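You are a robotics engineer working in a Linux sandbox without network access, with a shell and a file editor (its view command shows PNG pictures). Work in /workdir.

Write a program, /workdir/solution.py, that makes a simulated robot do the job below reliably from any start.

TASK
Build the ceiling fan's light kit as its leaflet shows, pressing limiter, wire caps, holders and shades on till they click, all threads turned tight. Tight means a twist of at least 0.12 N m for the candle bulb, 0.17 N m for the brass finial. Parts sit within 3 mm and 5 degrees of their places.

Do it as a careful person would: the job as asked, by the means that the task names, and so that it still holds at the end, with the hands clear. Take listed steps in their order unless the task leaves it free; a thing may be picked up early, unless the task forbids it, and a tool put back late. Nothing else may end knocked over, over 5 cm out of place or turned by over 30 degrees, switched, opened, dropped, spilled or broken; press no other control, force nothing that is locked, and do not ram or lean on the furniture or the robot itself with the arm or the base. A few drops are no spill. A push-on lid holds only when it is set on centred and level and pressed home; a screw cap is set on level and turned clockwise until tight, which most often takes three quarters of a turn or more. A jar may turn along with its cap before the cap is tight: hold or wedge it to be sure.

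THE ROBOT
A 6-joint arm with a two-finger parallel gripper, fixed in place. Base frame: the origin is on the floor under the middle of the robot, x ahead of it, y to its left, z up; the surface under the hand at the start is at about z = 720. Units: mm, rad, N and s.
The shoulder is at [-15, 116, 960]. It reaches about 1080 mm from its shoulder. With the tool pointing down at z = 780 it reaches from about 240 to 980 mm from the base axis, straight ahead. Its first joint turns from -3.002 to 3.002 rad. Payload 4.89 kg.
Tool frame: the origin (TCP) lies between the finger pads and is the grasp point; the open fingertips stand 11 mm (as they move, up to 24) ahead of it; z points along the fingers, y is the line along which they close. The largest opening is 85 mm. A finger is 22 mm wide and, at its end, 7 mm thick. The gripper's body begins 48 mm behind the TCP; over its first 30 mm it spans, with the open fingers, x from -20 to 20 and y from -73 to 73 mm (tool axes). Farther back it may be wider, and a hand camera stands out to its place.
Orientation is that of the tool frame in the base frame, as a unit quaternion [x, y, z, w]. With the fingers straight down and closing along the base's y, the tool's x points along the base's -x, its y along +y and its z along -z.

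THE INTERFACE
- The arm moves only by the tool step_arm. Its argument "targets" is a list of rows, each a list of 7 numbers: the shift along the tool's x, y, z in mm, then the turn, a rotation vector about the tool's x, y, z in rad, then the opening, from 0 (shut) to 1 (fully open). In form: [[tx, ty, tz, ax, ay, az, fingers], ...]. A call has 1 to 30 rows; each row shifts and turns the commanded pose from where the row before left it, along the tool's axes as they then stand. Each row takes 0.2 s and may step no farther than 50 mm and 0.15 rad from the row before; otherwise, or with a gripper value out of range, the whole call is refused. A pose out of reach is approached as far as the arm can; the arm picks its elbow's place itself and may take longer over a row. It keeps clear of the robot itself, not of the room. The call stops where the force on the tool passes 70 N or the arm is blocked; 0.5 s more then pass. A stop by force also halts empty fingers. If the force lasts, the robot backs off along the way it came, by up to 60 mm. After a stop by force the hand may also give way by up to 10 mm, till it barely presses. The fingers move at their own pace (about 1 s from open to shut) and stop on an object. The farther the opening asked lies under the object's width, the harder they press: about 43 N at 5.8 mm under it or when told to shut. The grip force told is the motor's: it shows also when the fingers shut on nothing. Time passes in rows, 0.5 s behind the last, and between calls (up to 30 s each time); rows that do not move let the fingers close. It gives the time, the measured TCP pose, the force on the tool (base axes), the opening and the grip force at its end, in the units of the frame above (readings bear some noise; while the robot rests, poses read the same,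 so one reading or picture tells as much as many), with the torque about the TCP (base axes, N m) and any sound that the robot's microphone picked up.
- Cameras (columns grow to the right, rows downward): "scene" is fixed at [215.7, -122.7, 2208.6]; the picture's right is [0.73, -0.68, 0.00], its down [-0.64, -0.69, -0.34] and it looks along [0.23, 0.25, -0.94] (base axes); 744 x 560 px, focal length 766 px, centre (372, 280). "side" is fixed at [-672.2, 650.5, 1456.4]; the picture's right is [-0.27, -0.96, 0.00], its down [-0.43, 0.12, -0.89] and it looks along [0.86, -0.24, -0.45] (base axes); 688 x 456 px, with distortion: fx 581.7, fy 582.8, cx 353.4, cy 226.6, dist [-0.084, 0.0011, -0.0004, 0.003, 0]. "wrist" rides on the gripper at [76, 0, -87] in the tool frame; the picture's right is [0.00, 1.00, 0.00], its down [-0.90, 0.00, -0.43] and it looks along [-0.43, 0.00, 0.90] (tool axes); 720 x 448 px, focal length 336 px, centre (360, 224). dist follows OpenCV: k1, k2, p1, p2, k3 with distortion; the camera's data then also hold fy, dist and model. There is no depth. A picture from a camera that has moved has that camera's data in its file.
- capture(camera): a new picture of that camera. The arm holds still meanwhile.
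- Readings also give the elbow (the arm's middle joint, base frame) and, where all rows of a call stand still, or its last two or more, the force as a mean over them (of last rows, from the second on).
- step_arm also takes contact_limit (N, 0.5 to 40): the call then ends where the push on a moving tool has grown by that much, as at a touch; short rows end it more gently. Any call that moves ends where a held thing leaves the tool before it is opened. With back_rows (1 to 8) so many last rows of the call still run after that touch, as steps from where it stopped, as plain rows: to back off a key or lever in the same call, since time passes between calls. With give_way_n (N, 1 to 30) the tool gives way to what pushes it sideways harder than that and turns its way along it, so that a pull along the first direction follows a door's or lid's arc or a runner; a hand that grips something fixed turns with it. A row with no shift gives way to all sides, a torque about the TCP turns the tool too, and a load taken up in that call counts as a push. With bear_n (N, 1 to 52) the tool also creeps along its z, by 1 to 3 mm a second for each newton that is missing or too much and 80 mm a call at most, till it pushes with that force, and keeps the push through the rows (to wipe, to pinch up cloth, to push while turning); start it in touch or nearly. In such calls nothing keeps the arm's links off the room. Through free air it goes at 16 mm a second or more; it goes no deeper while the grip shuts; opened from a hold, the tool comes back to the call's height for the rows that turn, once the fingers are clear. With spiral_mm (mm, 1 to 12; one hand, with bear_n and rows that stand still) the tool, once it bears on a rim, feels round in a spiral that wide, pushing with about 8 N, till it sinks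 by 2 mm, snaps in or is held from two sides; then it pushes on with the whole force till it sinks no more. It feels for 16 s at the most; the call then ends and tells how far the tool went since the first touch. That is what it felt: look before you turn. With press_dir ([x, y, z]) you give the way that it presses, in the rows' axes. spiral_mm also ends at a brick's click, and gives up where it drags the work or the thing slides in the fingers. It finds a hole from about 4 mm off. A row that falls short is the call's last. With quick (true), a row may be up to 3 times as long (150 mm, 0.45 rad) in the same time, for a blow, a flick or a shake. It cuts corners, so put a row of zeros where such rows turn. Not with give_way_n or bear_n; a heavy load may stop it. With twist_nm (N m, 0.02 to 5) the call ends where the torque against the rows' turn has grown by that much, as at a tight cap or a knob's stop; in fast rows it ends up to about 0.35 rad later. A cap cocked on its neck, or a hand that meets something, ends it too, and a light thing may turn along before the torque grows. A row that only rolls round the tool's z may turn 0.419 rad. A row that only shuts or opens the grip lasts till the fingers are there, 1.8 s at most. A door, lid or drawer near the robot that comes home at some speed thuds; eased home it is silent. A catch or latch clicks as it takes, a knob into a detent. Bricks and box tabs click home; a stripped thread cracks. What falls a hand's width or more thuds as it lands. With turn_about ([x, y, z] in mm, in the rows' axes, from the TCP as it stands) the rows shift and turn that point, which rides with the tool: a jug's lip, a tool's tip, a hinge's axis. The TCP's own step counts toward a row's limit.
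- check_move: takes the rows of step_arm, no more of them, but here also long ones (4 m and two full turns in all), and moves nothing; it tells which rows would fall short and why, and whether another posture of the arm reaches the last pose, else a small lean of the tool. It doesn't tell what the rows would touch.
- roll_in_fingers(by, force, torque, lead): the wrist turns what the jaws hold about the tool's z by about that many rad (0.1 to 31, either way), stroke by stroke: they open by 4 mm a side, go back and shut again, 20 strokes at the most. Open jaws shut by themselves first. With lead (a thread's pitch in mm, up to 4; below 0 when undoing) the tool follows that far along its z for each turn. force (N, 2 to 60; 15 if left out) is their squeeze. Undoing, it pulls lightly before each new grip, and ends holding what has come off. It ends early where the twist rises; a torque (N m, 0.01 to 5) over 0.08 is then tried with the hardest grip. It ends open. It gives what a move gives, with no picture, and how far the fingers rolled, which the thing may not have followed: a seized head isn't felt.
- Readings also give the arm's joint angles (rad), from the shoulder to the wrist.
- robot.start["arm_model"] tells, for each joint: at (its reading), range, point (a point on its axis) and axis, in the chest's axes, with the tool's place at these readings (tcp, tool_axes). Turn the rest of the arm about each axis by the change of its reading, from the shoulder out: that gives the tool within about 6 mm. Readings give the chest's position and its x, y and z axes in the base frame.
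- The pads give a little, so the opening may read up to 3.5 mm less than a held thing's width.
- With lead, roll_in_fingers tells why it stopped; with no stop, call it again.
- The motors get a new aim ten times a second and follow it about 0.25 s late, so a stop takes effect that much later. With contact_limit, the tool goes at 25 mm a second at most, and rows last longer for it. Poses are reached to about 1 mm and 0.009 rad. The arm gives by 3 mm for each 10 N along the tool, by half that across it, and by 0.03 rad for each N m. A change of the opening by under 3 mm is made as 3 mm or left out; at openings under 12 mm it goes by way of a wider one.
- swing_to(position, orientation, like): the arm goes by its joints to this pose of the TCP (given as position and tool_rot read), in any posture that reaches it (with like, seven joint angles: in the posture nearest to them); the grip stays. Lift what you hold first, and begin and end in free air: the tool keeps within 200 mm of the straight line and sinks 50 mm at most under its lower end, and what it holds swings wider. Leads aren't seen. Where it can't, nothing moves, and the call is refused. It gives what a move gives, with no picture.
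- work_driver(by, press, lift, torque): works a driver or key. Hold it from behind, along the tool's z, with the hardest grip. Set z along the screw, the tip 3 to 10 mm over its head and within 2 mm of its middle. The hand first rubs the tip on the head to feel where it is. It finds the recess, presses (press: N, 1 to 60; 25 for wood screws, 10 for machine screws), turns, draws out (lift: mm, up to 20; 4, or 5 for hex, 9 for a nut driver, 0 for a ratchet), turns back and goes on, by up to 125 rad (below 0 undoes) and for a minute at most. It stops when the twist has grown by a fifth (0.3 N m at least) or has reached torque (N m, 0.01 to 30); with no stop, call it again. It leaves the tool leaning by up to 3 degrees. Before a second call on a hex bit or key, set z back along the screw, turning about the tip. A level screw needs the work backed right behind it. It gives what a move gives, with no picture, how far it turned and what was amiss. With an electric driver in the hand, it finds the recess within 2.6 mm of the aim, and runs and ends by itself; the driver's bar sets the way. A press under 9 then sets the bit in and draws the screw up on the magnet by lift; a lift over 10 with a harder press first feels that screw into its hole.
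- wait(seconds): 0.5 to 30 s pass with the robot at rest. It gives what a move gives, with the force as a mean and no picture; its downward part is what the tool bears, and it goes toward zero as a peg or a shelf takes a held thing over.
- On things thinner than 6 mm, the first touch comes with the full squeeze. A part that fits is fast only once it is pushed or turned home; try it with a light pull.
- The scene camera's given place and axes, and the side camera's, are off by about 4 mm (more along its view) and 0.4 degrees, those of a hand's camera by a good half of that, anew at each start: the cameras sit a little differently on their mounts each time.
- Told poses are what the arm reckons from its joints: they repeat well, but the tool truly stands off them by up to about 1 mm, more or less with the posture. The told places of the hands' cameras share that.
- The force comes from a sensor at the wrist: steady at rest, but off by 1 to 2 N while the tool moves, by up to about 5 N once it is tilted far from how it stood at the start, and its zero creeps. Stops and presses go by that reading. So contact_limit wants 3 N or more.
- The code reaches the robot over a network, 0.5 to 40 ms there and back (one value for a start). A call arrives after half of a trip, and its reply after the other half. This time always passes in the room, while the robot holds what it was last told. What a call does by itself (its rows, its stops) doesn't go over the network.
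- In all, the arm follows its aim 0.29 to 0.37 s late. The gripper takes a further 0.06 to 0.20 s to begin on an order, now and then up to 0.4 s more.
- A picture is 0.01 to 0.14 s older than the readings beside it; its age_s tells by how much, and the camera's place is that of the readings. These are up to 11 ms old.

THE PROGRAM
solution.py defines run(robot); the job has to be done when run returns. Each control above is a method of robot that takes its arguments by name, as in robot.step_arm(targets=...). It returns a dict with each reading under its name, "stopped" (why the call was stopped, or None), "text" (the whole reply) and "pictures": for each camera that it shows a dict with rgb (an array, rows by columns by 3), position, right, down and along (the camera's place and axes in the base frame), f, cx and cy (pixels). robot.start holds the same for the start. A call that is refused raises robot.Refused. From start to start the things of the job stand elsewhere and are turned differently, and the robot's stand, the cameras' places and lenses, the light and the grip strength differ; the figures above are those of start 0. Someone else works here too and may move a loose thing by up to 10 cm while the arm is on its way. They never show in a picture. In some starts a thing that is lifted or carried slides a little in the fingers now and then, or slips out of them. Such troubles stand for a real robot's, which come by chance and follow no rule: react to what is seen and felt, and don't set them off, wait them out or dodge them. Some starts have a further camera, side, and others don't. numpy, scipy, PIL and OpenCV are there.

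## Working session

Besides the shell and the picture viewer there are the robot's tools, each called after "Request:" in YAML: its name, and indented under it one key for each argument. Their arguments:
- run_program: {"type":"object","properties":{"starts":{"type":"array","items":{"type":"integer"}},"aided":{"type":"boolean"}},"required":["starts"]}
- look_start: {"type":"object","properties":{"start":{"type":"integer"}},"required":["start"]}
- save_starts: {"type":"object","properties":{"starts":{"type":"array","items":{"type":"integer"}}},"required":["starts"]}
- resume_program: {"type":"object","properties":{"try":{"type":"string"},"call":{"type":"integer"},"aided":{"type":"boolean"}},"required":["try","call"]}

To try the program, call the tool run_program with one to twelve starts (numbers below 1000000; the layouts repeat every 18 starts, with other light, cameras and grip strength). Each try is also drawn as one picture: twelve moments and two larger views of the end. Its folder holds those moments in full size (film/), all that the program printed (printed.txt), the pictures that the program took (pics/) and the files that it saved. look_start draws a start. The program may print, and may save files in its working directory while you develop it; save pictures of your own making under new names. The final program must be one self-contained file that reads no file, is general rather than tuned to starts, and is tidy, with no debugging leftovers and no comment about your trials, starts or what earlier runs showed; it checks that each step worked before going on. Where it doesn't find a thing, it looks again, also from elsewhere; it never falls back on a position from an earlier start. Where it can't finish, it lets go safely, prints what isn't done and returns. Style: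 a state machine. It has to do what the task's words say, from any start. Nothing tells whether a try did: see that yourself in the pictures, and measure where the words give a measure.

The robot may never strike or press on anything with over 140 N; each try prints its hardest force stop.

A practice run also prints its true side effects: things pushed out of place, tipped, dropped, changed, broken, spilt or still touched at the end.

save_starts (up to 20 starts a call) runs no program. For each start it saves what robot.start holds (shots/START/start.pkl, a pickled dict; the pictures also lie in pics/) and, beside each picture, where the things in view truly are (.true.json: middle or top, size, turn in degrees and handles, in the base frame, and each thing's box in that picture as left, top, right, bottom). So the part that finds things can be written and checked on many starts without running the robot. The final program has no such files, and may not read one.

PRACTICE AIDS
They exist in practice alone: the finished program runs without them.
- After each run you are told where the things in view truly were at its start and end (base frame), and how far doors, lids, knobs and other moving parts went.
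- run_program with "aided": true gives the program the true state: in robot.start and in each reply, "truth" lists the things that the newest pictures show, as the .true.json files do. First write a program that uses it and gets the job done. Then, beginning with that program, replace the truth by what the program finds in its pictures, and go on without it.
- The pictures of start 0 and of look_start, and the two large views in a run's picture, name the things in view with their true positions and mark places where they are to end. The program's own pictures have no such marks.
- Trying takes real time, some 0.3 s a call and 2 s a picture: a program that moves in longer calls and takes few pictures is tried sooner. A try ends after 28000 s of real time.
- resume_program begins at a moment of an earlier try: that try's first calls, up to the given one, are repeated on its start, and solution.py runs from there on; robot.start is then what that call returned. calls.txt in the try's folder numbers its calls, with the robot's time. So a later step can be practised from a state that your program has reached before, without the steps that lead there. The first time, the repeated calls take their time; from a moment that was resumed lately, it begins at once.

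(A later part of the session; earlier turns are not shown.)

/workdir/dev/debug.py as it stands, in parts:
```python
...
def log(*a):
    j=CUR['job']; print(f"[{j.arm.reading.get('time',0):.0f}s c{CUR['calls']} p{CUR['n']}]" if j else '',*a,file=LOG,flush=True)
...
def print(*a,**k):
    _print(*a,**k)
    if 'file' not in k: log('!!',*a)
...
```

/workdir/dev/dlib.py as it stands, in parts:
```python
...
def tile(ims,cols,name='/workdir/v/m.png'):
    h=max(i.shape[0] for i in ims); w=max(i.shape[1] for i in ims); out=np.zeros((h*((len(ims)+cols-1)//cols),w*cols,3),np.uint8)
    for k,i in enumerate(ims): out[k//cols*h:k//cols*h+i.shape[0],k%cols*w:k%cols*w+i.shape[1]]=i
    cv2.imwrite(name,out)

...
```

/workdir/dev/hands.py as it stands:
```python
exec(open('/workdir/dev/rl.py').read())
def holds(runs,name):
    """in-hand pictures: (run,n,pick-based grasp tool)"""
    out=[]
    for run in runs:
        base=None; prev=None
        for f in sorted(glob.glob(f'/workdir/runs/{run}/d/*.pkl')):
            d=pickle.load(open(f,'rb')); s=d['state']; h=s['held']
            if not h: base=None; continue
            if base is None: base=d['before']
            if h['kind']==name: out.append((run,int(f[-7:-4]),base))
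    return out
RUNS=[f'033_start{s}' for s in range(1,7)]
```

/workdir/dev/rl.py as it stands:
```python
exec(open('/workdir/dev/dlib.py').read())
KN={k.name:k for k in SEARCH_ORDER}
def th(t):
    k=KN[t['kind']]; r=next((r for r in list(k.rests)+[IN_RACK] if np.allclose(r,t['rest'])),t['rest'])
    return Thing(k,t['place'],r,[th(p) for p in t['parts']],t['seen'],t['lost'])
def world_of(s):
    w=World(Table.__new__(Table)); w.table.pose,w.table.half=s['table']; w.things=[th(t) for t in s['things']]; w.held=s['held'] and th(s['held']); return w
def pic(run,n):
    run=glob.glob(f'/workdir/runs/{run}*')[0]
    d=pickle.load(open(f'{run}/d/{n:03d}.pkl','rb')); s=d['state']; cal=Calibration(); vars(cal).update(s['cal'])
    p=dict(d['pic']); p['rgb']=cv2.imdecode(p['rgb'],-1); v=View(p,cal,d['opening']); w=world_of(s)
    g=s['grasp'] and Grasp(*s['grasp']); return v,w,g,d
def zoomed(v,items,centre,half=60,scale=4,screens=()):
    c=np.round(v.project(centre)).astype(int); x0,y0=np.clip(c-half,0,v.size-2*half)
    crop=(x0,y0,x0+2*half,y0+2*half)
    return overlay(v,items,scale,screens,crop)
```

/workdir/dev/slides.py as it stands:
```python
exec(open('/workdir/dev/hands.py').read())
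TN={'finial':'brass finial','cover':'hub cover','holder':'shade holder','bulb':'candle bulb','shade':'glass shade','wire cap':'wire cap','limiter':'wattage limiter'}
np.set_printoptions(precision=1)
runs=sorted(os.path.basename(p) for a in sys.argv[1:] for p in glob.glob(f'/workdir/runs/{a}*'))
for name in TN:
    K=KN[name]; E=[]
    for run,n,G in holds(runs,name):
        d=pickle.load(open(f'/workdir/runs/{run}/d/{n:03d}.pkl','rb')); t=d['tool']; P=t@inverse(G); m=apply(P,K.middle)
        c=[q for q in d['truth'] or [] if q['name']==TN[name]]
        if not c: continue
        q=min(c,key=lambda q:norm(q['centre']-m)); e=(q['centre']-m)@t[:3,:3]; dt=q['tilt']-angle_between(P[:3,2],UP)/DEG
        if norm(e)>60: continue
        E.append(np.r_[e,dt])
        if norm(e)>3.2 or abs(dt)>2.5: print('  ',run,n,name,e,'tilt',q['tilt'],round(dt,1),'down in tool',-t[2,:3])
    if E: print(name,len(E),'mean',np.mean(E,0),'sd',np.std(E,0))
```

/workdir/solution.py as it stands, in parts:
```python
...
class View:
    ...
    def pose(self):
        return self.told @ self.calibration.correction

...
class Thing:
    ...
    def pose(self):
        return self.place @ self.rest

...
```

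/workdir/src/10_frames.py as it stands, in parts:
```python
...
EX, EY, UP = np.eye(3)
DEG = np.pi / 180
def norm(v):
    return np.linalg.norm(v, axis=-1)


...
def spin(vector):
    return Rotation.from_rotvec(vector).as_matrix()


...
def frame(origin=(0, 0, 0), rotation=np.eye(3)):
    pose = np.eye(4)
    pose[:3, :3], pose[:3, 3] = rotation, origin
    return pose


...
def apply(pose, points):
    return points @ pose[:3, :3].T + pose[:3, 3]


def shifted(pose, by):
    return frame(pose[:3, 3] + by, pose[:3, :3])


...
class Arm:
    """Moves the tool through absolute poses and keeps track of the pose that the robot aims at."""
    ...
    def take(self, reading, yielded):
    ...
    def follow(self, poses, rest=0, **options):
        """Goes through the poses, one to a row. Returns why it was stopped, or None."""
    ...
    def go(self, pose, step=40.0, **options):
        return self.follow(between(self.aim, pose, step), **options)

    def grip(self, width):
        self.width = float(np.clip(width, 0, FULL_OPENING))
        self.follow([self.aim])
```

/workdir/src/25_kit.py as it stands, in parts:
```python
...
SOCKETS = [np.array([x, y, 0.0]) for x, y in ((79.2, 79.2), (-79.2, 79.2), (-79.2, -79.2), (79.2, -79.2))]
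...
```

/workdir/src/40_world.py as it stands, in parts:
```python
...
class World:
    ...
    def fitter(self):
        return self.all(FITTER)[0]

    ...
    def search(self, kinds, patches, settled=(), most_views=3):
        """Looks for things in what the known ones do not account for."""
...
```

```bash
cd /workdir && cat > dev/tw.py <<'E'
import re,sys,glob
for p in sorted(q for a in sys.argv[1:] for q in glob.glob(f'/workdir/runs/{a}*/log.txt')):
    print('==',p.split('/')[-2]); L=open(p).read().split('\n')
    for i,l in enumerate(L):
        if 'twists' in l:
            rolled=[re.search(r'rolled: ([\d.]+)',x).group(1) for x in L[i-6:i] if 'rolled' in x]
            F=[re.search(r'F (\[.*?\]) o ([\d.]+)',x).groups() for x in L[i-2:i] if 'bear_n' in x]
            s=next((x for x in L[i:] if 'saw fitter' in x),'')
            print(rolled[-1],F[0] if F else '',l.split('twists')[1],re.sub(' +',' ',s.split('saw fitter')[-1])[:52])
E
python3 dev/tw.py 033 030; grep -m3 "roll_in" runs/033_start2/log.txt | cut -c100-400;  grep "roll_in" runs/033_start2/log.txt | sed -n 4,6p | cut -c100-400
```

```text
== 030_start0
5.533 ('[-3.1, -0.7, 14.6]', '33.6')  [0.0, 0.0, -0.01, 0.13, 0.14, 0.16, 0.18, 0.19, 0.19] True  [ 0.5 -0.5 -0.5 -0.3 -0.1 -0.5] score 0.55 n901 tru
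5.934 ('[-3.0, -1.5, 15.7]', '33.3')  [-0.01, -0.01, 0.0, 0.14, 0.15, 0.17, 0.18, 0.18] True  [ 0.2 -0. 0.2 0.1 -0.2 -0.2] score 0.54 n919 truth-
5.707 ('[-2.6, -0.3, 15.1]', '33.3')  [-0.01, 0.01, 0.05, 0.16, 0.15, 0.18, 0.19, 0.0] True  [-0.2 -0.1 0.4 0.1 0.3 -0.1] score 0.52 n813 truth-
5.48 ('[-3.6, -1.5, 15.3]', '32.5')  [-0.01, 0.0, -0.02, 0.13, 0.14, 0.16, 0.16, 0.18, 0.18, 0.17] True  [-0.1 -0.6 0.7 -0. -0.6 -0.4] score 0.60 n978 truth
== 033_start1
11.676 ('[-3.2, 0.7, 13.8]', '24.1')  [-0.02, 0.0, -0.03, 0.14, 0.17, 0.19, 0.23, 0.27, -0.02] True  [-0.2 0.2 -0. 0.1 0. -0. ] score 0.63 n954 truth-es
5.864 ('[-3.9, -0.1, 15.1]', '34.5')  [-0.03, -0.03, 0.0, 0.13, 0.15, 0.14, 0.17, 0.19, 0.0] True  [ 0.4 0.2 -0.3 -0.1 -0.1 -0.1] score 0.61 n730 trut
5.777 ('[-3.4, -0.3, 14.8]', '33.5')  [-0.04, -0.03, 0.01, 0.15, 0.15, 0.17] True  [-0.3 0.2 0.1 -0.1 0. -0.1] score 0.60 n970 truth-e
5.568 ('[-3.7, 0.9, 14.9]', '33.1')  [-0.04, -0.03, 0.0, 0.18, 0.17, -0.03] True  [ 2.8 0.5 0.3 0.2 -0.2 -1.8] score 0.65 n911 truth-
== 033_start2
0.017 ('[-4.6, 0.4, 14.5]', '24.0')  [-0.01, 0.0, 0.0, 0.14, 0.15, 0.18, 0.2, 0.25, 0.31, 0.0] True  [ 0.1 0.1 -0.1 -0. 0.1 -0. ] score 0.52 n885 truth-
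5.69 ('[-3.3, 0.0, 13.5]', '34.1')  [0.04, 0.03, 0.01, 0.17, 0.18, 0.19, 0.21, 0.22, 0.22, 0.05] True  [ 1.8 1. -1.3 0.4 -0.8 -0.2] score 0.55 n685 truth-
5.864 ('[-4.2, -0.9, 14.6]', '33.7')  [0.0, 0.0, -0.03, 0.17, 0.19, 0.19, 0.16] True  [-1.3 0. -0.3 -0.2 0. -1.2] score 0.52 n908 truth-e
5.812 ('[-4.2, 0.0, 15.4]', '33.7')  [0.0, -0.01, -0.03, 0.15, 0.15, 0.18, 0.2, 0.08] True  LOST score 0.29 n777 truth-est [ 8. -0.7 -1.1] tilt
5.603 ('[-4.3, -0.7, 16.7]', '34.1')  [0.01, 0.02, 0.05, 0.18, 0.18, 0.2, 0.2, 0.18] True  [ 0.1 -0. 0.1 -0.1 -0.3 -0.3] score 0.54 n955 truth
== 033_start3
0.14 ('[-4.4, -0.6, 13.2]', '24.0')  [0.01, -0.05, -0.01, 0.14, 0.16, 0.19, 0.22, 0.27, 0.29, 0.02] True  [-0.2 -0.2 0.2 0.1 0.3 0. ] score 0.61 n912 truth-e
5.637 ('[-4.5, 0.4, 15.3]', '33.2')  [0.01, 0.0, -0.03, 0.14, 0.17, 0.19, 0.2, 0.06] True  LOST score 0.27 n915 truth-est [ 0.5 7.8 -1.4] tilt
5.69 ('[-3.6, -0.2, 13.8]', '34.0')  [0.01, 0.01, -0.02, 0.18, 0.2, 0.21, 0.17] True  [ 0.3 0.1 0.3 -0.2 -0.3 -0.2] score 0.61 n903 truth
5.637 ('[-4.8, 0.7, 14.8]', '33.5')  [0.02, 0.02, 0.06, 0.15, 0.17, 0.18, 0.19, 0.2, 0.23, 0.2] True  [ 6.2 0. 0.8 0.3 -0. -1.7] score 0.34 n1025 truth-e
6.144 ('[-3.6, -0.3, 13.2]', '34.0')  [0.04, 0.05, 0.07, 0.17, 0.21, 0.22, 0.23, 0.23] True  [ 0.9 0.1 0. -0.2 -0.7 -0.6] score 0.62 n1086 truth
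== 033_start4
11.659 ('[-3.6, -1.0, 13.5]', '24.3')  [-0.01, -0.08, -0.09, 0.06, 0.17, 0.18, 0.22, 0.24, 0.3, 0.24] True  [-0.5 -0.1 0.7 0.1 0.5 -0.1] score 0.51 n914 truth-
5.672 ('[-4.1, 0.2, 14.5]', '33.9')  [-0.02, -0.02, -0.01, 0.12, 0.13, 0.15, 0.17, 0.18, 0.02] True  [ 0.7 1.2 -0.4 0.5 -0.1 -0.2] score 0.50 n793 truth
5.672 ('[-4.3, -1.5, 14.5]', '33.3')  [-0.03, -0.01, 0.06, 0.09, 0.15, 0.18, 0.17] True  [-4.2 -1.5 -0.9 -0.5 -0.1 -2.2] score 0.42 n913 tru
5.62 ('[-3.7, 0.1, 13.3]', '33.9')  [-0.02, -0.03, -0.02, 0.13, 0.14, 0.16, 0.18, -0.01] True  [ 0.3 -0.6 0.6 0.1 -0.1 0.1] score 0.44 n807 truth-
5.847 ('[-4.2, -1.7, 14.3]', '34.5')  [-0.04, -0.05, -0.1, 0.1, 0.07, 0.13, 0.14, 0.15, -0.05] True  [ 0. 0.4 -0.5 0. -0. -0.1] score 0.47 n1080 truth-e
== 033_start5
11.624 ('[-4.5, -0.8, 15.3]', '24.8')  [-0.01, -0.07, -0.05, 0.03, 0.08, -0.04, 0.01, 0.07, 0.15, 0.13, 0.22, 0.22, 0.25, 0.3, -0.01] True  [-0.5 -0.3 0.3 0.1 0. 0. ] score 0.55 n907 truth-es
5.637 ('[-3.9, -1.2, 15.0]', '34.0')  [-0.02, 0.0, 0.04, 0.17, 0.18, 0.13] True  [-0.8 1.7 -0.2 0.5 0.1 -0.7] score 0.53 n1041 truth
5.864 ('[-3.0, -1.6, 13.9]', '33.2')  [0.02, 0.03, 0.05, 0.13, 0.14, 0.16, 0.18, 0.2, 0.22, 0.23] True  [-0.4 -0.1 0.1 -0.2 -0.5 -1.1] score 0.55 n938 trut
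5.899 ('[-3.1, 0.4, 14.5]', '32.0')  [0.0, -0.02, -0.05, 0.22, 0.23, 0.23] True  [ 1. 0.2 -0.4 0.5 -0.7 -0. ] score 0.58 n793 truth-
== 033_start6
11.606 ('[-2.7, -0.5, 13.7]', '24.8')  [0.02, 0.02, 0.01, 0.15, 0.21, 0.23, 0.3, 0.33, -0.01] True  [-0.4 -0.7 -0.5 -0.4 0.2 -0.1] score 0.53 n911 trut
1.25} [548.6, 155.2, 885.3] F [-0.7, 0.7, 0.2] o 36.1 fingers rolled: 12.566 | strokes: 6
1.25} [548.2, 155.2, 884.1] F [-0.8, 0.5, 0.0] o 36.3 fingers rolled: 12.566 | strokes: 6
1.25} [548.5, 155.1, 882.5] F [-0.5, 0.5, 0.2] o 35.6 fingers rolled: 12.566 | strokes: 6
1.25} [548.5, 155.1, 882.7] F [-0.7, 0.4, -0.3] o 35.6 fingers rolled: 0.017 | strokes: 2 | stopped: the twist at the wrist rose to the torque asked for
2.5} [660.4, 157.7, 865.9] F [0.0, -0.2, 0.2] o 47.5 fingers rolled: 12.566 | strokes: 6
2.5} [660.3, 157.6, 864.8] F [0.0, 0.0, 0.2] o 47.3 fingers rolled: 5.69 | strokes: 5 | stopped: the twist at the wrist rose to the torque asked for
```

```bash
cd /workdir && cat > dev/ins.py <<'E'
import re,sys,glob
kind=sys.argv[1]
for p in sorted(q for a in sys.argv[2:] for q in glob.glob(f'/workdir/runs/{a}*/log.txt')):
    print('==',p.split('/')[-2]); on=False; out=''
    for l in open(p):
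        m=re.search(r'\] ([A-Z_]+) ([a-z ]+?) real',l)
        if m:
            st=m.group(1); on=m.group(2)==kind and st in('INSERT','SNAP','CHECK','SCREW')
            if on and st=='INSERT' and out: print(out); out=''
            if on: out+=' '+st[:3]
            continue
        if not on: continue
        m=re.search(r'feel short (\S+)',l)
        if m: out+=' f'+m.group(1)
        m=re.search(r"bear_n': (\d+)\} \[\S+ \S+ (\S+)\] F \[(\S+), (\S+), (\S+)\]",l)
        if m: out+=f" {m.group(1)}:{float(m.group(2))%100:.1f}/{float(m.group(5)):.0f}"+('*' if 'snap' in l else '')
        m=re.search(r"part off home \[ *(\S+) +(\S+) +(\S+) *\] tilt (\S+).*?(tilt \d+|$)",l)
        if m: out+=f" (z{m.group(3)} t{m.group(4)} {m.group(5).replace('tilt ','T')})"
        if '!!' in l: out+=' !!'
    print(out[:400])
E
python3 dev/ins.py holder 033; python3 dev/ins.py shade 033; python3 dev/ins.py limiter 033;  python3 dev/ins.py "wire cap" 033; python3 dev/ins.py finial 033; python3 dev/ins.py cover 033
```

```text
== 033_start1
 INS f20.4 24:16.2/18 32:9.9/30* CHE (z0.4 t0.5 T0)
 INS f19.6 24:16.8/20 32:11.8/31* CHE (z0.1 t0.6 T0)
 INS f20.6 24:18.1/19 32:12.2/28 39:7.6/37* CHE (z0.8 t0.2 T0)
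 INS f19.7 24:16.4/17 32:10.9/29* CHE (z0.4 t0.2 T0)
== 033_start2
 INS f20.7 24:18.3/19 32:12.5/27 39:7.2/36* CHE (z0.1 t0.7 T0)
 INS f17.3 24:13.7/12* CHE (z0.3 t1.2 T1)
 INS f21.9 24:18.0/19 32:12.9/31* CHE (z0.5 t0.3 T0)
 INS f20.6 24:17.3/18 32:12.4/31* CHE (z0.6 t0.2 T0)
== 033_start3
 INS f20.7 24:18.3/20 32:15.3/30 39:7.6/33* CHE (z0.3 t0.4 T0)
 INS f20.8 24:17.2/19 32:11.4/21* CHE (z0.5 t0.4 T0)
 INS f20.5 24:15.5/18 32:11.5/31* CHE (z0.5 t0.1 T0)
 INS f19.8 24:16.5/18 32:8.0/24* CHE (z0.4 t0.3 T0)
== 033_start4
 INS f21.0 24:17.3/19 32:11.3/24* CHE (z1. t1.6 T1)
 INS f21.0 24:16.8/19 32:11.7/30* CHE (z0.3 t0.6 T0)
 INS f20.6 24:16.2/18 32:8.3/27* CHE (z0.7 t0.5 T0)
 INS f19.5 24:17.0/18 32:11.9/29* CHE (z0.1 t0.5 T0)
== 033_start5
 INS f19.7 24:15.8/20 32:8.1/28* CHE (z0.5 t0.1 T0)
 INS f19.2 24:12.2/11* CHE (z0.3 t0.4 T0)
 INS f20.9 24:17.2/18 32:10.9/29* CHE (z0.5 t0.1 T0)
 INS f20.9 24:16.9/18 32:9.2/22* CHE (z1.2 t2.1 T2)
== 033_start6
 INS f20.3 24:16.6/19 32:8.5/23* CHE (z1.2 t1.4 T0)
 INS f21.2 24:17.1/18 32:12.5/32* CHE (z0.8 t1.1 T0)
 INS f19.2 24:16.2/18 32:8.7/28* CHE (z0.4 t0.4 T0)
 INS f20.4 24:18.0/17 32:12.9/29 39:2.9/27 45:85.7/21 50:80.7/50 SNA (z2.3 t1.0 T16) f12.4 !! SNA (z2.9 t1.2 T16) f10.9 !! SNA (z3.3 t0.5 T16) f10.8 !! SNA (z3.5 t1.2 T16) f10.6 !! SNA (z2.8 t1.3 T16) f12.0 !! SNA (z3.3 t1.3 T16) f10.6 !!
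== 033_start1

== 033_start2
 INS f16.3 SNA (z1.5 t0.1 T0) f4.5 24:91.2/20 32:90.1/32* CHE (z1.4 t0.3 T0)
 INS f6.1 SNA (z1.5 t0.0 T0) f2.6 24:90.5/21* CHE (z1.4 t0.3 T0)
 INS f6.8 SNA (z1.5 t0.0 T0) f3.0 24:91.4/24 32:90.2/34* CHE (z1.4 t0.2 T0)
 INS f6.0 SNA (z1.4 t0.1 T0) f2.6 24:90.6/22* CHE (z1.2 t0.3 T0)
== 033_start3
 INS f16.8 SNA (z1.5 t0.0 T0) f4.8 24:90.5/20 32:89.2/32* CHE (z1.4 t0.3 T0)
 INS f6.2 SNA (z1.5 t0.1 T0) f4.5 24:89.7/20* CHE (z1.5 t0.2 T0)
 INS f7.3 SNA (z1.4 t0.1 T0) f2.9 24:90.0/23* CHE (z1.4 t0.3 T0)
 INS f15.7 SNA (z1.4 t0.1 T0) f4.2 24:89.9/22* CHE (z1.2 t0.3 T0)
== 033_start4
 INS f8.1 SNA (z1.4 t0.2 T0) f3.7 24:90.3/22* CHE (z1.3 t0.1 T0)
 INS f7.4 SNA (z1.4 t0.3 T0) f5.0 24:90.3/21* CHE (z1.1 t0.5 T0)
 INS f6.0 SNA (z1.5 t0.0 T0) f3.9 24:90.4/22* CHE (z1.4 t0.3 T0)
 INS f6.4 SNA (z1.4 t0.0 T0) f4.9 24:89.9/17* CHE (z1.1 t0.2 T0)
== 033_start5

== 033_start6

== 033_start1
 INS f6.9 24:27.8/22* CHE (z-0.3 t1.7 )
== 033_start2
 INS f6.2 24:29.4/25 32:28.4/33* CHE (z-0.6 t1.7 )
== 033_start3
 INS f7.3 24:28.5/22* CHE (z-0.5 t1.4 )
== 033_start4
 INS f11.0 11:28.3/10* CHE (z-0. t0.4 )
== 033_start5
 INS f6.7 24:27.6/25* CHE (z-0.7 t2.5 )
== 033_start6
 INS f6.0 24:29.4/24 32:28.5/32* CHE (z-0.6 t1.6 )
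== 033_start1
 INS f6.9 SNA (z0.7 t0.0 T0) f5.5 24:41.5/23* CHE (z0. t0.3 T0)
 INS f6.9 SNA (z2.4 t1.2 T0) f3.6 24:41.5/22* CHE (z0.1 t0.8 T0)
== 033_start2
 INS f7.2 SNA (z0.8 t0.3 T0) f4.8 24:41.6/24* CHE (z-0.1 t0.2 T0)
 INS f15.3 11:23.9/2 SNA (z2.1 t1.5 T0) f3.7 24:42.6/23 32:41.5/31* CHE (z1.6 t1.7 T0)
== 033_start3
 INS f7.0 SNA (z0.8 t0.2 T0) f5.0 24:41.1/21* CHE (z-0. t0.4 T0)
 INS f13.2 11:22.3/4 SNA (z1.1 t0.6 T0) f4.6 24:41.1/23* CHE (z1.4 t1.4 T0)
== 033_start4
 INS f7.2 SNA (z1.1 t0.7 T0) f5.1 24:41.5/22* CHE (z0. t0.4 T0)
 INS f13.7 11:22.5/2 SNA (z0.4 t0.2 T0) f5.7 24:42.5/23 32:41.7/32* CHE (z-0. t0.4 T0)
== 033_start5
 INS f6.8 SNA (z0.8 t1.0 T0) f5.6 24:41.7/24* CHE (z-0.3 t0.0 T0)
 INS f7.1 SNA (z1.2 t0.5 T0) f5.5 24:42.4/25 32:41.4/33* CHE (z-0.1 t0.6 T0)
== 033_start6
 INS f7.0 SNA (z0.5 t0.2 T0) f6.1 24:42.1/23* CHE (z-0.3 t0.2 T0)
 INS f7.3 SNA (z2.7 t1.5 T0) f4.1 24:42.0/25* CHE (z1.5 t1.6 T0)
== 033_start1
 INS f7.2 SCR (z8.6 t0.6 ) f0.9 15:82.3/14 CHE (z1. t0.3 )
== 033_start2
 INS f6.4 SCR (z9.4 t1.0 ) f0.3 15:82.8/14 CHE (z3. t0.8 )
== 033_start3
 INS f7.3 SCR (z10. t0.7 ) f0.5 15:80.8/13 CHE (z2.6 t0.3 )
== 033_start4
 INS f6.9 SCR (z9.6 t0.3 ) f0.4 15:81.5/14 CHE (z0.6 t1.8 )
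== 033_start5
 INS f6.7 SCR (z10.3 t0.3 ) f0.5 15:81.0/15 CHE (z2.4 t2.2 )
== 033_start6
 INS f6.6 SCR (z9. t0.5 ) f0.5 15:81.1/14 CHE (z0.8 t0.8 )
== 033_start1
 INS f7.3 CHE (z-0. t0.3 T0)
== 033_start2
 INS f6.8 CHE (z0.5 t0.2 T0)
== 033_start3
 INS f7.3 CHE (z0.1 t0.2 T0)
== 033_start4
 INS f17.6 11:63.5/14 CHE (z0.4 t0.2 T0)
== 033_start5
 INS f7.1 CHE (z0.4 t0.2 T0)
== 033_start6
 INS f6.9 CHE (z-0. t0.5 T0)
```

```bash
cd /workdir
cat > dev/e34.py <<'E'

def run(robot):
    np.set_printoptions(precision=2,suppress=True,linewidth=200)
    arm=Arm(robot); arm.width=0; out=open('log.txt','w'); P0=arm.pose
    def tr(): return [(t['centre'],t['tilt']) for t in robot.capture(camera='wrist')['truth'] if t['name']=='shade holder' and norm(np.array(t['centre'][:2])-P0[:2,3])<30]
    def pr(tag,t=False): r=arm.reading; print(tag,'z %.1f'%arm.pose[2,3],(arm.pose[:2,3]-P0[:2,3]).round(1),r['force'],r['wrist_torque'],r['opening'],tr() if t else '',r['text'].partition('heard')[2][:12],r['stopped'] and 'STOP' or '',file=out,flush=True)
    def at(z,dx=0,dy=0,yaw=0): return frame((P0[0,3]+dx,P0[1,3]+dy,z),spin(UP*yaw*DEG)@P0[:3,:3])
    print(P0,file=out); pr('start',True)
    arm.go(at(836),step=3,contact_limit=4); pr('in',True)
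    for dx,dy in ((0,0),(-1.5,0),(1.5,0),(0,1.5),(0,-1.5),(0,0)):
        arm.go(at(832,dx,dy),step=3,rest=1); pr(f'--- {dx} {dy}',True)
        for z in np.arange(830,811,-1.5):
            arm.follow([at(z,dx,dy)]); pr(z)
            if arm.reading['force'][2]>10: break
        pr('end',True)
    arm.follow([arm.pose]); arm.grip(69); pr('released',True); arm.follow([],rest=5); pr('later',True)
    arm.go(at(870),step=10); pr('away',True)
E
cat src/10_frames.py dev/e34.py > solution.py; sed -n '/c32[89] /,/c334 /p' runs/033_start6/log.txt | cut -c1-150; sed -n 326,335p runs/033_start6/calls.txt
```

```text
[828s c328 p77]    in hand: origin moved (tool axes) [0.1 0.1 0.5 0.2 0.5 0. ] still 0.52 slid 0.53 413  truth-est [ 1.3 -0.1  0.7] tilt 1/1
[828s c328 p78]    saw fitter [ 0.3 -0.5  0.1 -0.5  0.1  0. ] score 0.59 n508 truth-est [-0.7 -0.5 -0.9] tilt 0/0
[834s c330 p78] INSERT holder real 720s
[834s c331 p78]    in hand: origin moved (tool axes) [ 0.  0.  0. -0. -0.  0.] still 0.48 slid 0.49 413  truth-est [1.3 0.5 0.3] tilt 1/0
[834s c331 p79]    saw fitter [ 1.   0.4  0.6  0.2 -0.6  0. ] score 0.46 n243 truth-est [-0.9 -0.6 -1.5] tilt 0/1
[836s c333 p79]    step_arm {'contact_limit': 4} [476.9, 214.3, 827.4] F [-0.7, -0.6, 0.7] o 57.2 stopped in row 11: the force on the tool changed by 
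[840s c334 p79]    feel short 20.4 F [-0.8, -0.2, 0.5]
326 822.5 s step_arm
327 828.5 s step_arm
328 828.5 s capture
329 830.1 s step_arm
330 834.0 s step_arm
331 834.0 s capture
332 835.6 s step_arm
333 838.4 s step_arm
334 839.7 s step_arm
335 841.4 s step_arm
```

Request:
resume_program:
  try: "033_start6"
  call: 332
  aided: true

```text
start 6: the program ran to its end; ended at 903 s after 79 calls; force stops 0; side effects: none; picture: runs/034_start6/film.png
truly, at the start (base frame, mm): fan light fitter middle [588.0, 208.0, 791.0], turned -48.0 degrees; hub cover middle [885.0, 99.0, 747.0], turned -139.0 degrees; shade holder middle [801.0, 45.0, 730.0], turned 47.0 degrees; candle bulb middle [905.0, -5.0, 738.0], turned 45.0 degrees; glass shade middle [383.0, 520.0, 768.0], turned -53.0 degrees; shade holder middle [607.0, 15.0, 730.0], turned -50.0 degrees; candle bulb middle [811.0, 217.0, 738.0], turned -36.0 degrees; glass shade middle [532.0, 435.0, 768.0], turned 26.0 degrees; shade holder middle [930.0, -119.0, 730.0], turned -156.0 degrees; candle bulb middle [730.0, -93.0, 738.0], turned -29.0 degrees; glass shade middle [366.0, 278.0, 768.0], turned -34.0 degrees; shade holder middle [815.0, -208.0, 730.0], turned 142.0 degrees; candle bulb middle [895.0, -263.0, 738.0], turned 119.0 degrees; glass shade middle [200.0, 409.0, 768.0], turned -44.0 degrees; wire cap middle [698.0, 85.0, 727.0], turned -66.0 degrees; wire cap middle [755.0, 309.0, 727.0], turned 141.0 degrees
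truly, at the end (base frame, mm): fan light fitter middle [590.0, 208.0, 791.0], turned -48.0 degrees; hub cover middle [590.0, 208.0, 821.0], turned -134.0 degrees; shade holder middle [597.0, 320.0, 796.0], turned 86.0 degrees; candle bulb middle [905.0, -5.0, 738.0], turned 45.0 degrees; glass shade middle [383.0, 520.0, 768.0], turned -53.0 degrees; shade holder middle [702.0, 201.0, 796.0], turned -80.0 degrees; candle bulb middle [811.0, 217.0, 738.0], turned -36.0 degrees; glass shade middle [532.0, 435.0, 768.0], turned 26.0 degrees; shade holder middle [476.0, 215.0, 810.0], turned 147.0 degrees; candle bulb middle [730.0, -93.0, 738.0], turned -29.0 degrees; glass shade middle [366.0, 278.0, 768.0], turned -34.0 degrees; shade holder middle [583.0, 96.0, 796.0], turned -1.0 degrees; candle bulb middle [895.0, -263.0, 738.0], turned 119.0 degrees; glass shade middle [200.0, 409.0, 768.0], turned -44.0 degrees; wire cap middle [563.0, 211.0, 807.0], turned 135.0 degrees; wattage limiter middle [607.0, 189.0, 805.0], turned -48.0 degrees
```

```bash
cd /workdir; cat runs/034_start6/log.txt | sed -E 's/ +/ /g' | cut -c1-130
```

```text
[[ -0.98 -0.21 0.01 477.3 ]
 [ -0.21 0.98 0. 214.7 ]
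 [ -0.01 0. -1. 853.5 ]
 [ 0. 0. 0. 1. ]]
start z 853.5 [0. 0.] [0.3, -0.2, 0.5] [0.06, 0.05, 0.03] 57.6 [([476.0, 215.0, 836.0], 1)] 
in z 835.8 [0.4 0.1] [0.5, 0.1, 0.3] [0.01, 0.07, 0.0] 57.6 [([476.0, 215.0, 818.0], 0)] 
--- 0 0 z 831.3 [0.3 0.1] [0.0, -0.4, 0.3] [0.06, 0.02, 0.02] 57.6 [([476.0, 215.0, 814.0], 0)] 
830.0 z 829.7 [0.6 0.1] [0.1, -0.1, 0.2] [0.03, 0.01, 0.01] 57.6 
828.5 z 828.3 [ 0.2 -0.1] [0.1, -0.3, 0.4] [0.04, 0.0, 0.01] 57.6 
827.0 z 827.6 [-0.2 -0.2] [-1.8, -0.6, 2.7] [0.0, 0.02, 0.02] 57.2 
825.5 z 827.2 [-0.1 -0.3] [-3.7, 0.5, 5.2] [0.03, 0.01, 0.02] 57.2 
824.0 z 825.1 [-0.4 -0.4] [-3.5, -3.3, 8.9] [0.03, 0.02, -0.01] 57.2 
822.5 z 820.5 [-0.4 -0.2] [-4.7, -2.1, 3.1] [0.01, 0.14, 0.01] 57.2 
821.0 z 820.5 [-0.4 -0.2] [-4.5, -1.8, 1.9] [-0.05, 0.14, 0.01] 57.2 
819.5 z 820.2 [-0.3 -0.2] [-4.9, -2.1, 3.7] [0.0, 0.15, 0.02] 57.2 
818.0 z 819.7 [-0.3 -0.5] [-5.8, -2.1, 7.1] [-0.03, 0.13, -0.01] 57.2 
816.5 z 819.4 [-0.2 -0.4] [-8.5, -4.9, 14.5] [-0.1, 0.15, -0.18] 57.2 
end z 819.4 [-0.2 -0.4] [-8.5, -4.9, 14.5] [-0.1, 0.15, -0.18] 57.2 [([476.0, 214.0, 802.0], 4)] 
--- -1.5 0 z 827.3 [-0.1 1.1] [-1.1, -0.9, 1.5] [0.12, 0.0, 0.0] 57.2 [([476.0, 216.0, 810.0], 4)] 
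830.0 z 829.3 [-0.8 0.5] [3.1, 1.6, -1.4] [0.07, -0.03, -0.01] 57.2 
828.5 z 828.9 [-0.6 0.2] [1.9, 2.2, 1.1] [0.07, 0.01, 0.01] 57.2 
827.0 z 827.6 [-0.9 0.4] [2.6, 1.3, 1.3] [0.11, -0.06, -0.01] 57.2 
825.5 z 827.5 [-1. 0.6] [2.8, 2.0, 4.6] [0.06, 0.0, -0.01] 57.2 
824.0 z 825.0 [-1. 0.3] [3.1, 3.8, 8.9] [0.08, 0.05, -0.02] 56.8 
822.5 z 821.5 [-1.1 -0.1] [3.8, 2.9, 3.5] [0.12, -0.01, -0.01] 56.8 
821.0 z 820.1 [-1. -0.1] [3.3, 1.9, 3.8] [0.03, 0.06, -0.01] 56.8 
819.5 z 819.3 [-1.3 -0.1] [2.8, 3.3, 5.3] [0.08, -0.03, 0.04] 56.8 
818.0 z 819.3 [-1.4 -0.1] [1.8, 1.3, 7.3] [0.15, -0.03, 0.03] 56.8 
816.5 z 819.2 [-1.4 -0.1] [0.4, 1.4, 12.7] [0.03, -0.05, 0.01] 56.8 
end z 819.2 [-1.4 -0.1] [0.4, 1.4, 12.7] [0.03, -0.05, 0.01] 56.8 [([475.0, 214.0, 802.0], 5)] 
--- 1.5 0 z 827.3 [-0.1 -1. ] [-0.8, -0.4, 0.5] [0.06, 0.06, 0.0] 56.8 [([476.0, 214.0, 811.0], 7)] 
830.0 z 828.0 [0.7 0.1] [-3.8, -1.0, -0.2] [0.03, 0.06, 0.0] 56.8 
828.5 z 828.0 [0.9 0.1] [-6.3, 0.1, -0.3] [0.01, 0.1, 0.0] 56.8 
827.0 z 827.9 [1.4 0.2] [-6.2, 0.1, 2.0] [-0.01, 0.15, 0.0] 56.8 
825.5 z 826.9 [ 1.7 -0.1] [-5.0, 1.8, 2.4] [0.01, 0.18, 0.01] 56.8 
824.0 z 826.4 [ 1.4 -0.3] [-6.4, 2.1, 6.9] [-0.01, 0.17, 0.05] 56.8 
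822.5 z 824.1 [0.9 0.1] [-7.2, -1.0, 10.7] [-0.03, 0.0, 0.01] 56.8 
end z 824.1 [0.9 0.1] [-7.2, -1.0, 10.7] [-0.03, 0.0, 0.01] 56.8 [([478.0, 215.0, 808.0], 11)] 
--- 0 1.5 z 828.1 [1.5 1.1] [-0.2, -1.5, -1.0] [-0.03, 0.04, -0.01] 56.8 [([478.0, 216.0, 812.0], 11)] 
830.0 z 830.2 [1.1 1.3] [2.4, -2.2, -1.5] [0.02, -0.03, -0.02] 56.8 
828.5 z 829.1 [0.9 1.2] [2.0, -2.4, 1.0] [0.0, -0.03, -0.02] 56.8 
827.0 z 827.4 [0.6 1.4] [2.3, -1.9, 0.9] [-0.01, -0.05, -0.01] 56.8 
825.5 z 826.3 [0.5 1.5] [2.4, -2.7, 3.7] [0.04, -0.03, -0.01] 56.8 
824.0 z 826.3 [0.5 1.5] [2.3, -3.3, 5.3] [0.14, 0.02, 0.0] 56.8 
822.5 z 823.6 [0.2 1.3] [1.7, -3.0, 9.1] [0.03, -0.01, 0.01] 56.8 
821.0 z 820.2 [1.1 1.8] [6.0, -3.2, 4.2] [0.02, 0.03, 0.02] 56.8 
819.5 z 819.1 [1.1 1.7] [5.4, -2.5, 3.7] [0.02, -0.05, 0.0] 56.8 
818.0 z 818.1 [0.2 1.6] [3.9, -1.2, 4.7] [-0.03, -0.04, 0.01] 56.4 
816.5 z 817.6 [-0.4 1.7] [3.1, -3.3, 6.7] [-0.05, 0.13, 0.03] 56.4 
815.0 z 817.3 [-0.9 1.5] [-0.4, -2.9, 11.7] [-0.11, 0.15, -0.02] 56.4 
end z 817.3 [-0.9 1.5] [-0.4, -2.9, 11.7] [-0.11, 0.15, -0.02] 56.4 [([475.0, 216.0, 802.0], 14)] 
--- 0 -1.5 z 823.7 [ 0. -1.4] [3.4, 0.3, -8.1] [0.01, -0.12, 0.06] 56.4 [([476.0, 213.0, 809.0], 15)] 
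830.0 z 829.7 [-0.9 -1.3] [3.1, -0.3, -10.0] [-0.08, 0.2, 0.0] 56.4 
828.5 z 829.5 [-1. -1.7] [-2.1, 0.6, -6.7] [-0.07, 0.28, 0.01] 56.4 
827.0 z 829.8 [ 0. -0.8] [-2.9, -0.1, -0.8] [0.07, 0.09, 0.01] 56.4 
825.5 z 826.3 [ 0. -1.5] [0.2, 1.8, 0.8] [0.06, 0.05, 0.03] 56.4 
824.0 z 825.2 [-0.6 -1.2] [-4.4, 2.1, 6.7] [-0.05, -0.03, -0.02] 56.4 
822.5 z 825.2 [-0.6 -1.2] [-4.6, 1.3, 9.8] [0.03, 0.0, -0.04] 56.4 
821.0 z 823.6 [-0.7 -1.2] [-9.2, 2.0, 16.5] [0.04, -0.05, 0.03] 56.4 
end z 823.6 [-0.7 -1.2] [-9.2, 2.0, 16.5] [0.04, -0.05, 0.03] 56.4 [([476.0, 214.0, 808.0], 15)] 
--- 0 0 z 825.5 [ 0.3 -1.4] [-3.4, 0.3, 0.7] [0.0, 0.12, -0.01] 56.4 [([476.0, 214.0, 810.0], 15)] 
830.0 z 830.3 [0.3 0. ] [-1.4, -1.6, -1.2] [0.01, 0.08, 0.0] 56.4 
828.5 z 829.6 [ 0.5 -0.1] [-0.4, -0.7, -0.1] [0.0, 0.06, -0.01] 56.4 
827.0 z 828.2 [0.3 0. ] [0.2, -0.4, 0.0] [0.06, 0.05, 0.01] 56.4 
825.5 z 826.0 [0.3 0.2] [-0.2, -0.4, 0.0] [0.07, 0.02, 0.0] 56.4 
824.0 z 825.1 [0.1 0.3] [-3.3, -1.2, 7.2] [-0.07, 0.14, 0.0] 56.4 
822.5 z 824.9 [-0.1 0. ] [-3.9, 0.6, 6.0] [0.03, 0.01, 0.0] 56.4 
821.0 z 823.5 [-0.1 -0.3] [-7.9, -2.3, 13.5] [0.02, -0.04, 0.04] 56.4 
end z 823.5 [-0.1 -0.3] [-7.9, -2.3, 13.5] [0.02, -0.04, 0.04] 56.4 [([476.0, 215.0, 808.0], 16)] 
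released z 823.5 [-0.1 -0.2] [0.1, 0.1, 0.6] [0.0, 0.02, 0.03] 69.6 [([476.0, 215.0, 810.0], 13)] 
later z 823.6 [-0.1 -0.2] [0.3, -0.1, 0.8] [0.02, 0.05, 0.03] 69.6 [([476.0, 215.0, 810.0], 13)] 
away z 865.5 [0.7 0.2] [0.2, -0.7, 0.0] [0.11, 0.03, -0.01] 69.6 [([476.0, 215.0, 810.0], 13)] 
```

```bash
cd /workdir && cat > dev/e35.py <<'E'

def run(robot):
    np.set_printoptions(precision=2,suppress=True,linewidth=200)
    arm=Arm(robot); arm.width=0; out=open('log.txt','w'); P0=arm.pose
    def tr(): return [(t['centre'],t['tilt']) for t in robot.capture(camera='wrist')['truth'] if t['name']=='shade holder' and norm(np.array(t['centre'][:2])-P0[:2,3])<30]
    def pr(tag,t=False): r=arm.reading; print(tag,'z %.1f'%arm.pose[2,3],(arm.pose[:2,3]-P0[:2,3]).round(1),r['force'],r['wrist_torque'],r['opening'],tr() if t else '',r['text'].partition('heard')[2][:12],r['stopped'] and 'STOP' or '',file=out,flush=True)
    def at(z,dx=0,dy=0,yaw=0): return frame((P0[0,3]+dx,P0[1,3]+dy,z),spin(UP*yaw*DEG)@P0[:3,:3])
    arm.go(at(836),step=3,contact_limit=4); pr('in',True)
    arm.go(at(806),step=1.5,contact_limit=4); pr('touch',True)
    arm.grip(69); pr('released',True)
    arm.go(at(860),step=10); arm.grip(49); pr('up',True)
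    arm.go(at(815),step=1.5,contact_limit=4); pr('tips touch',True)
    for f in (8,12,12,16,24,32,39):
        arm.follow([],rest=5,bear_n=f); arm.aim=shifted(arm.pose,-UP*f*.3); pr(f,True)
        if arm.clicks: break
    arm.go(at(880),step=10); pr('away',True)
E
cat src/10_frames.py dev/e35.py > solution.py
```

```text
(no output)
```

Request:
resume_program:
  try: "033_start6"
  call: 332
  aided: true

```text
start 6: the program ran to its end; ended at 862 s after 27 calls; force stops 0; side effects: none; picture: runs/035_start6/film.png
truly, at the start (base frame, mm): fan light fitter middle [588.0, 208.0, 791.0], turned -48.0 degrees; hub cover middle [885.0, 99.0, 747.0], turned -139.0 degrees; shade holder middle [801.0, 45.0, 730.0], turned 47.0 degrees; candle bulb middle [905.0, -5.0, 738.0], turned 45.0 degrees; glass shade middle [383.0, 520.0, 768.0], turned -53.0 degrees; shade holder middle [607.0, 15.0, 730.0], turned -50.0 degrees; candle bulb middle [811.0, 217.0, 738.0], turned -36.0 degrees; glass shade middle [532.0, 435.0, 768.0], turned 26.0 degrees; shade holder middle [930.0, -119.0, 730.0], turned -156.0 degrees; candle bulb middle [730.0, -93.0, 738.0], turned -29.0 degrees; glass shade middle [366.0, 278.0, 768.0], turned -34.0 degrees; shade holder middle [815.0, -208.0, 730.0], turned 142.0 degrees; candle bulb middle [895.0, -263.0, 738.0], turned 119.0 degrees; glass shade middle [200.0, 409.0, 768.0], turned -44.0 degrees; wire cap middle [698.0, 85.0, 727.0], turned -66.0 degrees; wire cap middle [755.0, 309.0, 727.0], turned 141.0 degrees
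truly, at the end (base frame, mm): fan light fitter middle [588.0, 208.0, 791.0], turned -48.0 degrees; hub cover middle [588.0, 208.0, 821.0], turned -134.0 degrees; shade holder middle [594.0, 319.0, 796.0], turned 87.0 degrees; candle bulb middle [905.0, -5.0, 738.0], turned 45.0 degrees; glass shade middle [383.0, 520.0, 768.0], turned -53.0 degrees; shade holder middle [700.0, 202.0, 796.0], turned -80.0 degrees; candle bulb middle [811.0, 217.0, 738.0], turned -36.0 degrees; glass shade middle [532.0, 435.0, 768.0], turned 26.0 degrees; shade holder middle [476.0, 215.0, 802.0], turned 146.0 degrees; candle bulb middle [730.0, -93.0, 738.0], turned -29.0 degrees; glass shade middle [366.0, 278.0, 768.0], turned -34.0 degrees; shade holder middle [583.0, 96.0, 796.0], turned 0.0 degrees; candle bulb middle [895.0, -263.0, 738.0], turned 119.0 degrees; glass shade middle [200.0, 409.0, 768.0], turned -44.0 degrees; brass finial middle [588.0, 208.0, 865.0], turned 87.0 degrees; bulb holder middle [775.0, -45.0, 730.0], turned -45.0 degrees
```

```bash
cd /workdir; cat runs/035_start6/log.txt | sed -E 's/ +/ /g' | cut -c1-130
```

```text
in z 835.4 [0.3 0. ] [0.6, 0.1, 0.3] [0.0, 0.09, -0.01] 57.6 [([476.0, 215.0, 818.0], 0)] 
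touch z 827.8 [ 0.4 -0.3] [0.2, 0.0, 0.4] [0.02, 0.03, 0.01] 57.2 [([476.0, 214.0, 811.0], 2)] STOP
released z 827.6 [ 0.4 -0.3] [0.5, -0.1, 0.4] [0.04, 0.07, 0.0] 69.2 [([476.0, 214.0, 810.0], 2)] 
up z 860.2 [ 0.4 -0.1] [0.3, -0.4, -0.5] [0.06, 0.04, -0.01] 49.2 [([476.0, 214.0, 810.0], 2)] 
tips touch z 841.4 [0.6 0.2] [0.2, 0.2, 1.3] [-0.02, 0.0, 0.05] 49.2 [([476.0, 214.0, 810.0], 1)] STOP
8 z 839.8 [0.6 0.1] [-1.0, -0.1, 7.6] [0.0, 0.04, 0.04] 49.2 [([476.0, 214.0, 808.0], 1)] 
12 z 834.3 [0.5 0.3] [-0.1, 0.1, 3.6] [-0.02, -0.03, 0.02] 49.2 [([476.0, 214.0, 803.0], 1)] 
12 z 832.5 [0.3 0.2] [-3.2, -0.4, 12.3] [-0.01, -0.05, 0.01] 50.0 [([476.0, 214.0, 801.0], 2)] 
16 z 830.1 [ 0.9 -0.1] [-0.1, 0.0, 9.5] [-0.24, 0.02, -0.01] 47.2 [([476.0, 213.0, 801.0], 7)] 
24 z 829.4 [ 0.8 -0.4] [-4.5, -1.5, 22.6] [-0.15, 0.08, 0.0] 48.8 [([476.0, 214.0, 801.0], 8)] 
32 z 826.3 [ 1.5 -2.2] [-4.4, -9.5, 30.0] [-0.49, 0.06, -0.01] 52.4 [([476.0, 214.0, 800.0], 11)] 
39 z 824.8 [ 2. -3.] [-8.4, -12.9, 38.6] [-0.18, 0.07, 0.03] 54.4 [([476.0, 214.0, 799.0], 11)] 
away z 841.8 [0. 1.2] [0.6, 0.4, -0.9] [-0.05, 0.08, 0.0] 49.6 [([476.0, 215.0, 802.0], 16)] STOP
```

```bash
cd /workdir && cat > /tmp/a.py <<'E'
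exec(open('/workdir/dev/rl.py').read())
ims=[]
for run,n,z in (('033_start6',78,80),('033_start6',80,75),('033_start6',81,75),('033_start6',75,75)):
    v,w,g,d=pic(run,n); F=w.fitter.place
    s=min(SOCKETS,key=lambda s:norm(apply(F,s)[:2]-d['tool'][:2,3]))
    ims.append(zoomed(v,[],apply(F,s+UP*z),half=75,scale=4))
tile(ims,2)
E
python3 /tmp/a.py
```

```text
(no output)
```

View /workdir/v/m.png

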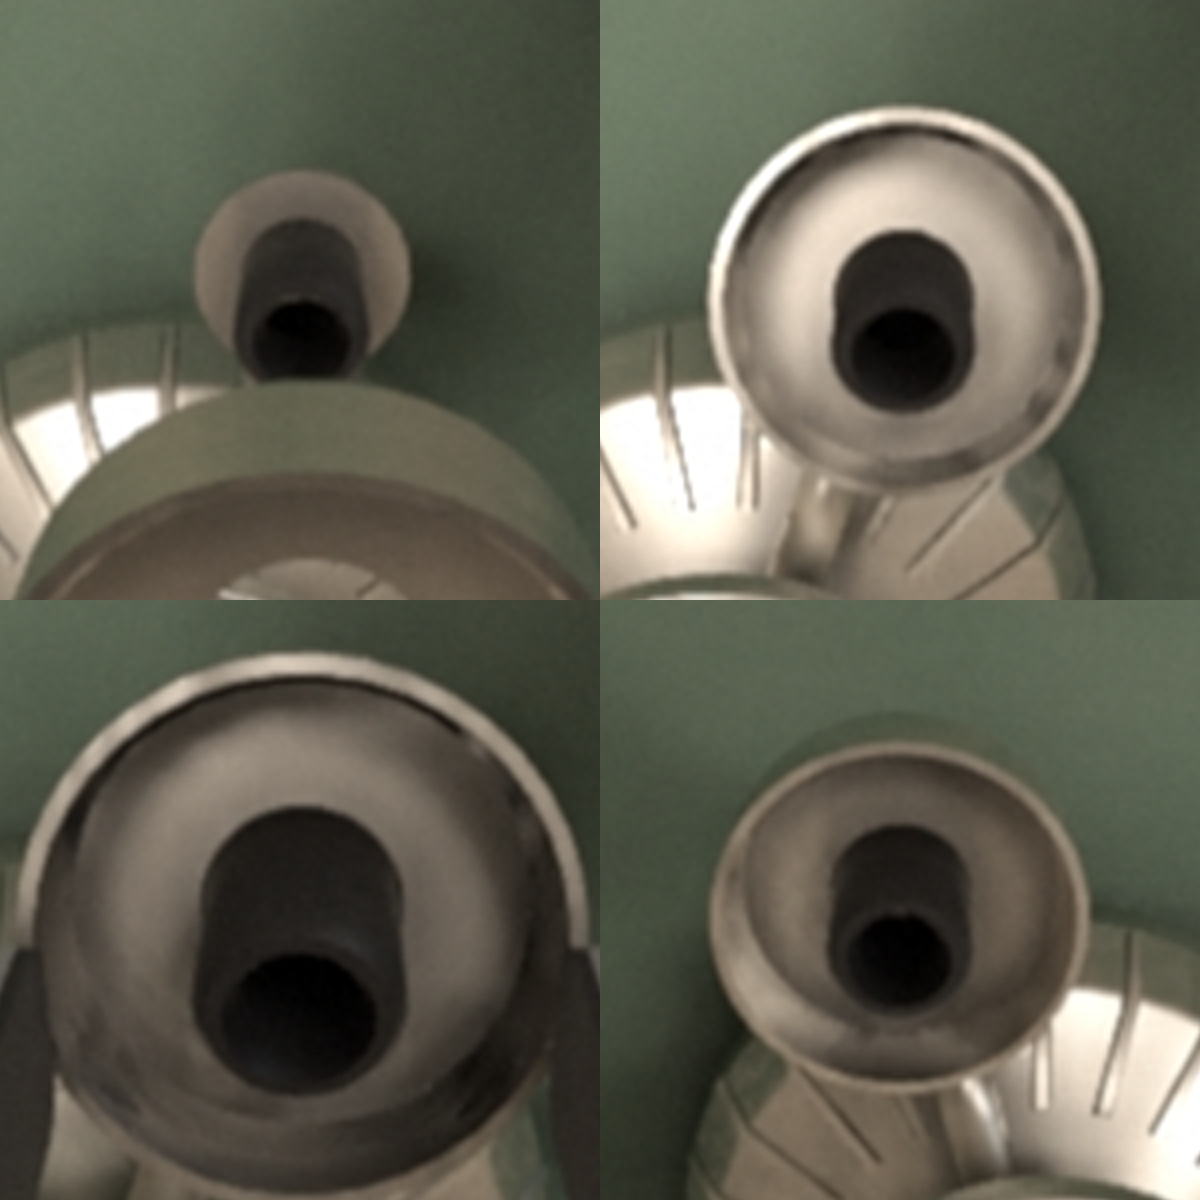

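```bash
cd /workdir && cat > dev/e36.py <<'E'

def run(robot):
    np.set_printoptions(precision=2,suppress=True,linewidth=200)
    arm=Arm(robot); arm.width=0; out=open('log.txt','w'); P0=arm.pose
    def tr(): return [(t['centre'],t['tilt'],t['yaw']) for t in robot.capture(camera='wrist')['truth'] if t['name']=='shade holder' and norm(np.array(t['centre'][:2])-P0[:2,3])<30]
    def pr(tag,t=False): r=arm.reading; print(tag,'z %.1f'%arm.pose[2,3],(arm.pose[:2,3]-P0[:2,3]).round(1),r['force'],r['wrist_torque'],r['opening'],tr() if t else '',r['text'].partition('heard')[2][:12],r['stopped'] and 'STOP' or '',file=out,flush=True)
    def at(z,dx=0,dy=0,yaw=0): return frame((P0[0,3]+dx,P0[1,3]+dy,z),spin(UP*yaw*DEG)@P0[:3,:3])
    def rel(v,yaw=0):
        r=robot.step_arm(targets=[[float(x) for x in np.array(v)@arm.pose[:3,:3]]+[0,0,float(yaw),0]]); arm.take(r,True)
    arm.go(at(830),step=3,contact_limit=4); pr('in',True); F0=np.array(arm.reading['force'])
    for i in range(34):
        F=np.array(arm.reading['force'])-F0
        rel([F[0]*.1,F[1]*.1,-1.0 if F[2]<33 else 0],YAW*(-1)**(i//4)); pr(i,i%2==0)
        if arm.clicks: break
    pr('end',True)
YAW=0
E
cat src/10_frames.py dev/e36.py > solution.py
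```

```text
(no output)
```

Request:
resume_program:
  try: "033_start6"
  call: 332
  aided: true

```text
start 6: the program ran to its end; ended at 870 s after 54 calls; force stops 0; side effects: lk holder2 is still touched; picture: runs/036_start6/film.png
truly, at the start (base frame, mm): fan light fitter middle [588.0, 208.0, 791.0], turned -48.0 degrees; hub cover middle [885.0, 99.0, 747.0], turned -139.0 degrees; shade holder middle [801.0, 45.0, 730.0], turned 47.0 degrees; candle bulb middle [905.0, -5.0, 738.0], turned 45.0 degrees; glass shade middle [383.0, 520.0, 768.0], turned -53.0 degrees; shade holder middle [607.0, 15.0, 730.0], turned -50.0 degrees; candle bulb middle [811.0, 217.0, 738.0], turned -36.0 degrees; glass shade middle [532.0, 435.0, 768.0], turned 26.0 degrees; shade holder middle [930.0, -119.0, 730.0], turned -156.0 degrees; candle bulb middle [730.0, -93.0, 738.0], turned -29.0 degrees; glass shade middle [366.0, 278.0, 768.0], turned -34.0 degrees; shade holder middle [815.0, -208.0, 730.0], turned 142.0 degrees; candle bulb middle [895.0, -263.0, 738.0], turned 119.0 degrees; glass shade middle [200.0, 409.0, 768.0], turned -44.0 degrees; wire cap middle [698.0, 85.0, 727.0], turned -66.0 degrees; wire cap middle [755.0, 309.0, 727.0], turned 141.0 degrees
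truly, at the end (base frame, mm): fan light fitter middle [588.0, 208.0, 791.0], turned -48.0 degrees; hub cover middle [588.0, 209.0, 821.0], turned -134.0 degrees; shade holder middle [594.0, 320.0, 796.0], turned 86.0 degrees; candle bulb middle [905.0, -5.0, 738.0], turned 45.0 degrees; glass shade middle [383.0, 520.0, 768.0], turned -53.0 degrees; shade holder middle [700.0, 202.0, 796.0], turned -80.0 degrees; candle bulb middle [811.0, 217.0, 738.0], turned -36.0 degrees; glass shade middle [532.0, 435.0, 768.0], turned 26.0 degrees; shade holder middle [474.0, 214.0, 800.0], turned 146.0 degrees; candle bulb middle [730.0, -93.0, 738.0], turned -29.0 degrees; glass shade middle [366.0, 278.0, 768.0], turned -34.0 degrees; shade holder middle [582.0, 97.0, 796.0], turned 0.0 degrees; candle bulb middle [895.0, -263.0, 738.0], turned 119.0 degrees; glass shade middle [200.0, 409.0, 768.0], turned -44.0 degrees; brass finial middle [588.0, 208.0, 865.0], turned 87.0 degrees; bulb holder middle [775.0, -45.0, 730.0], turned -45.0 degrees
```

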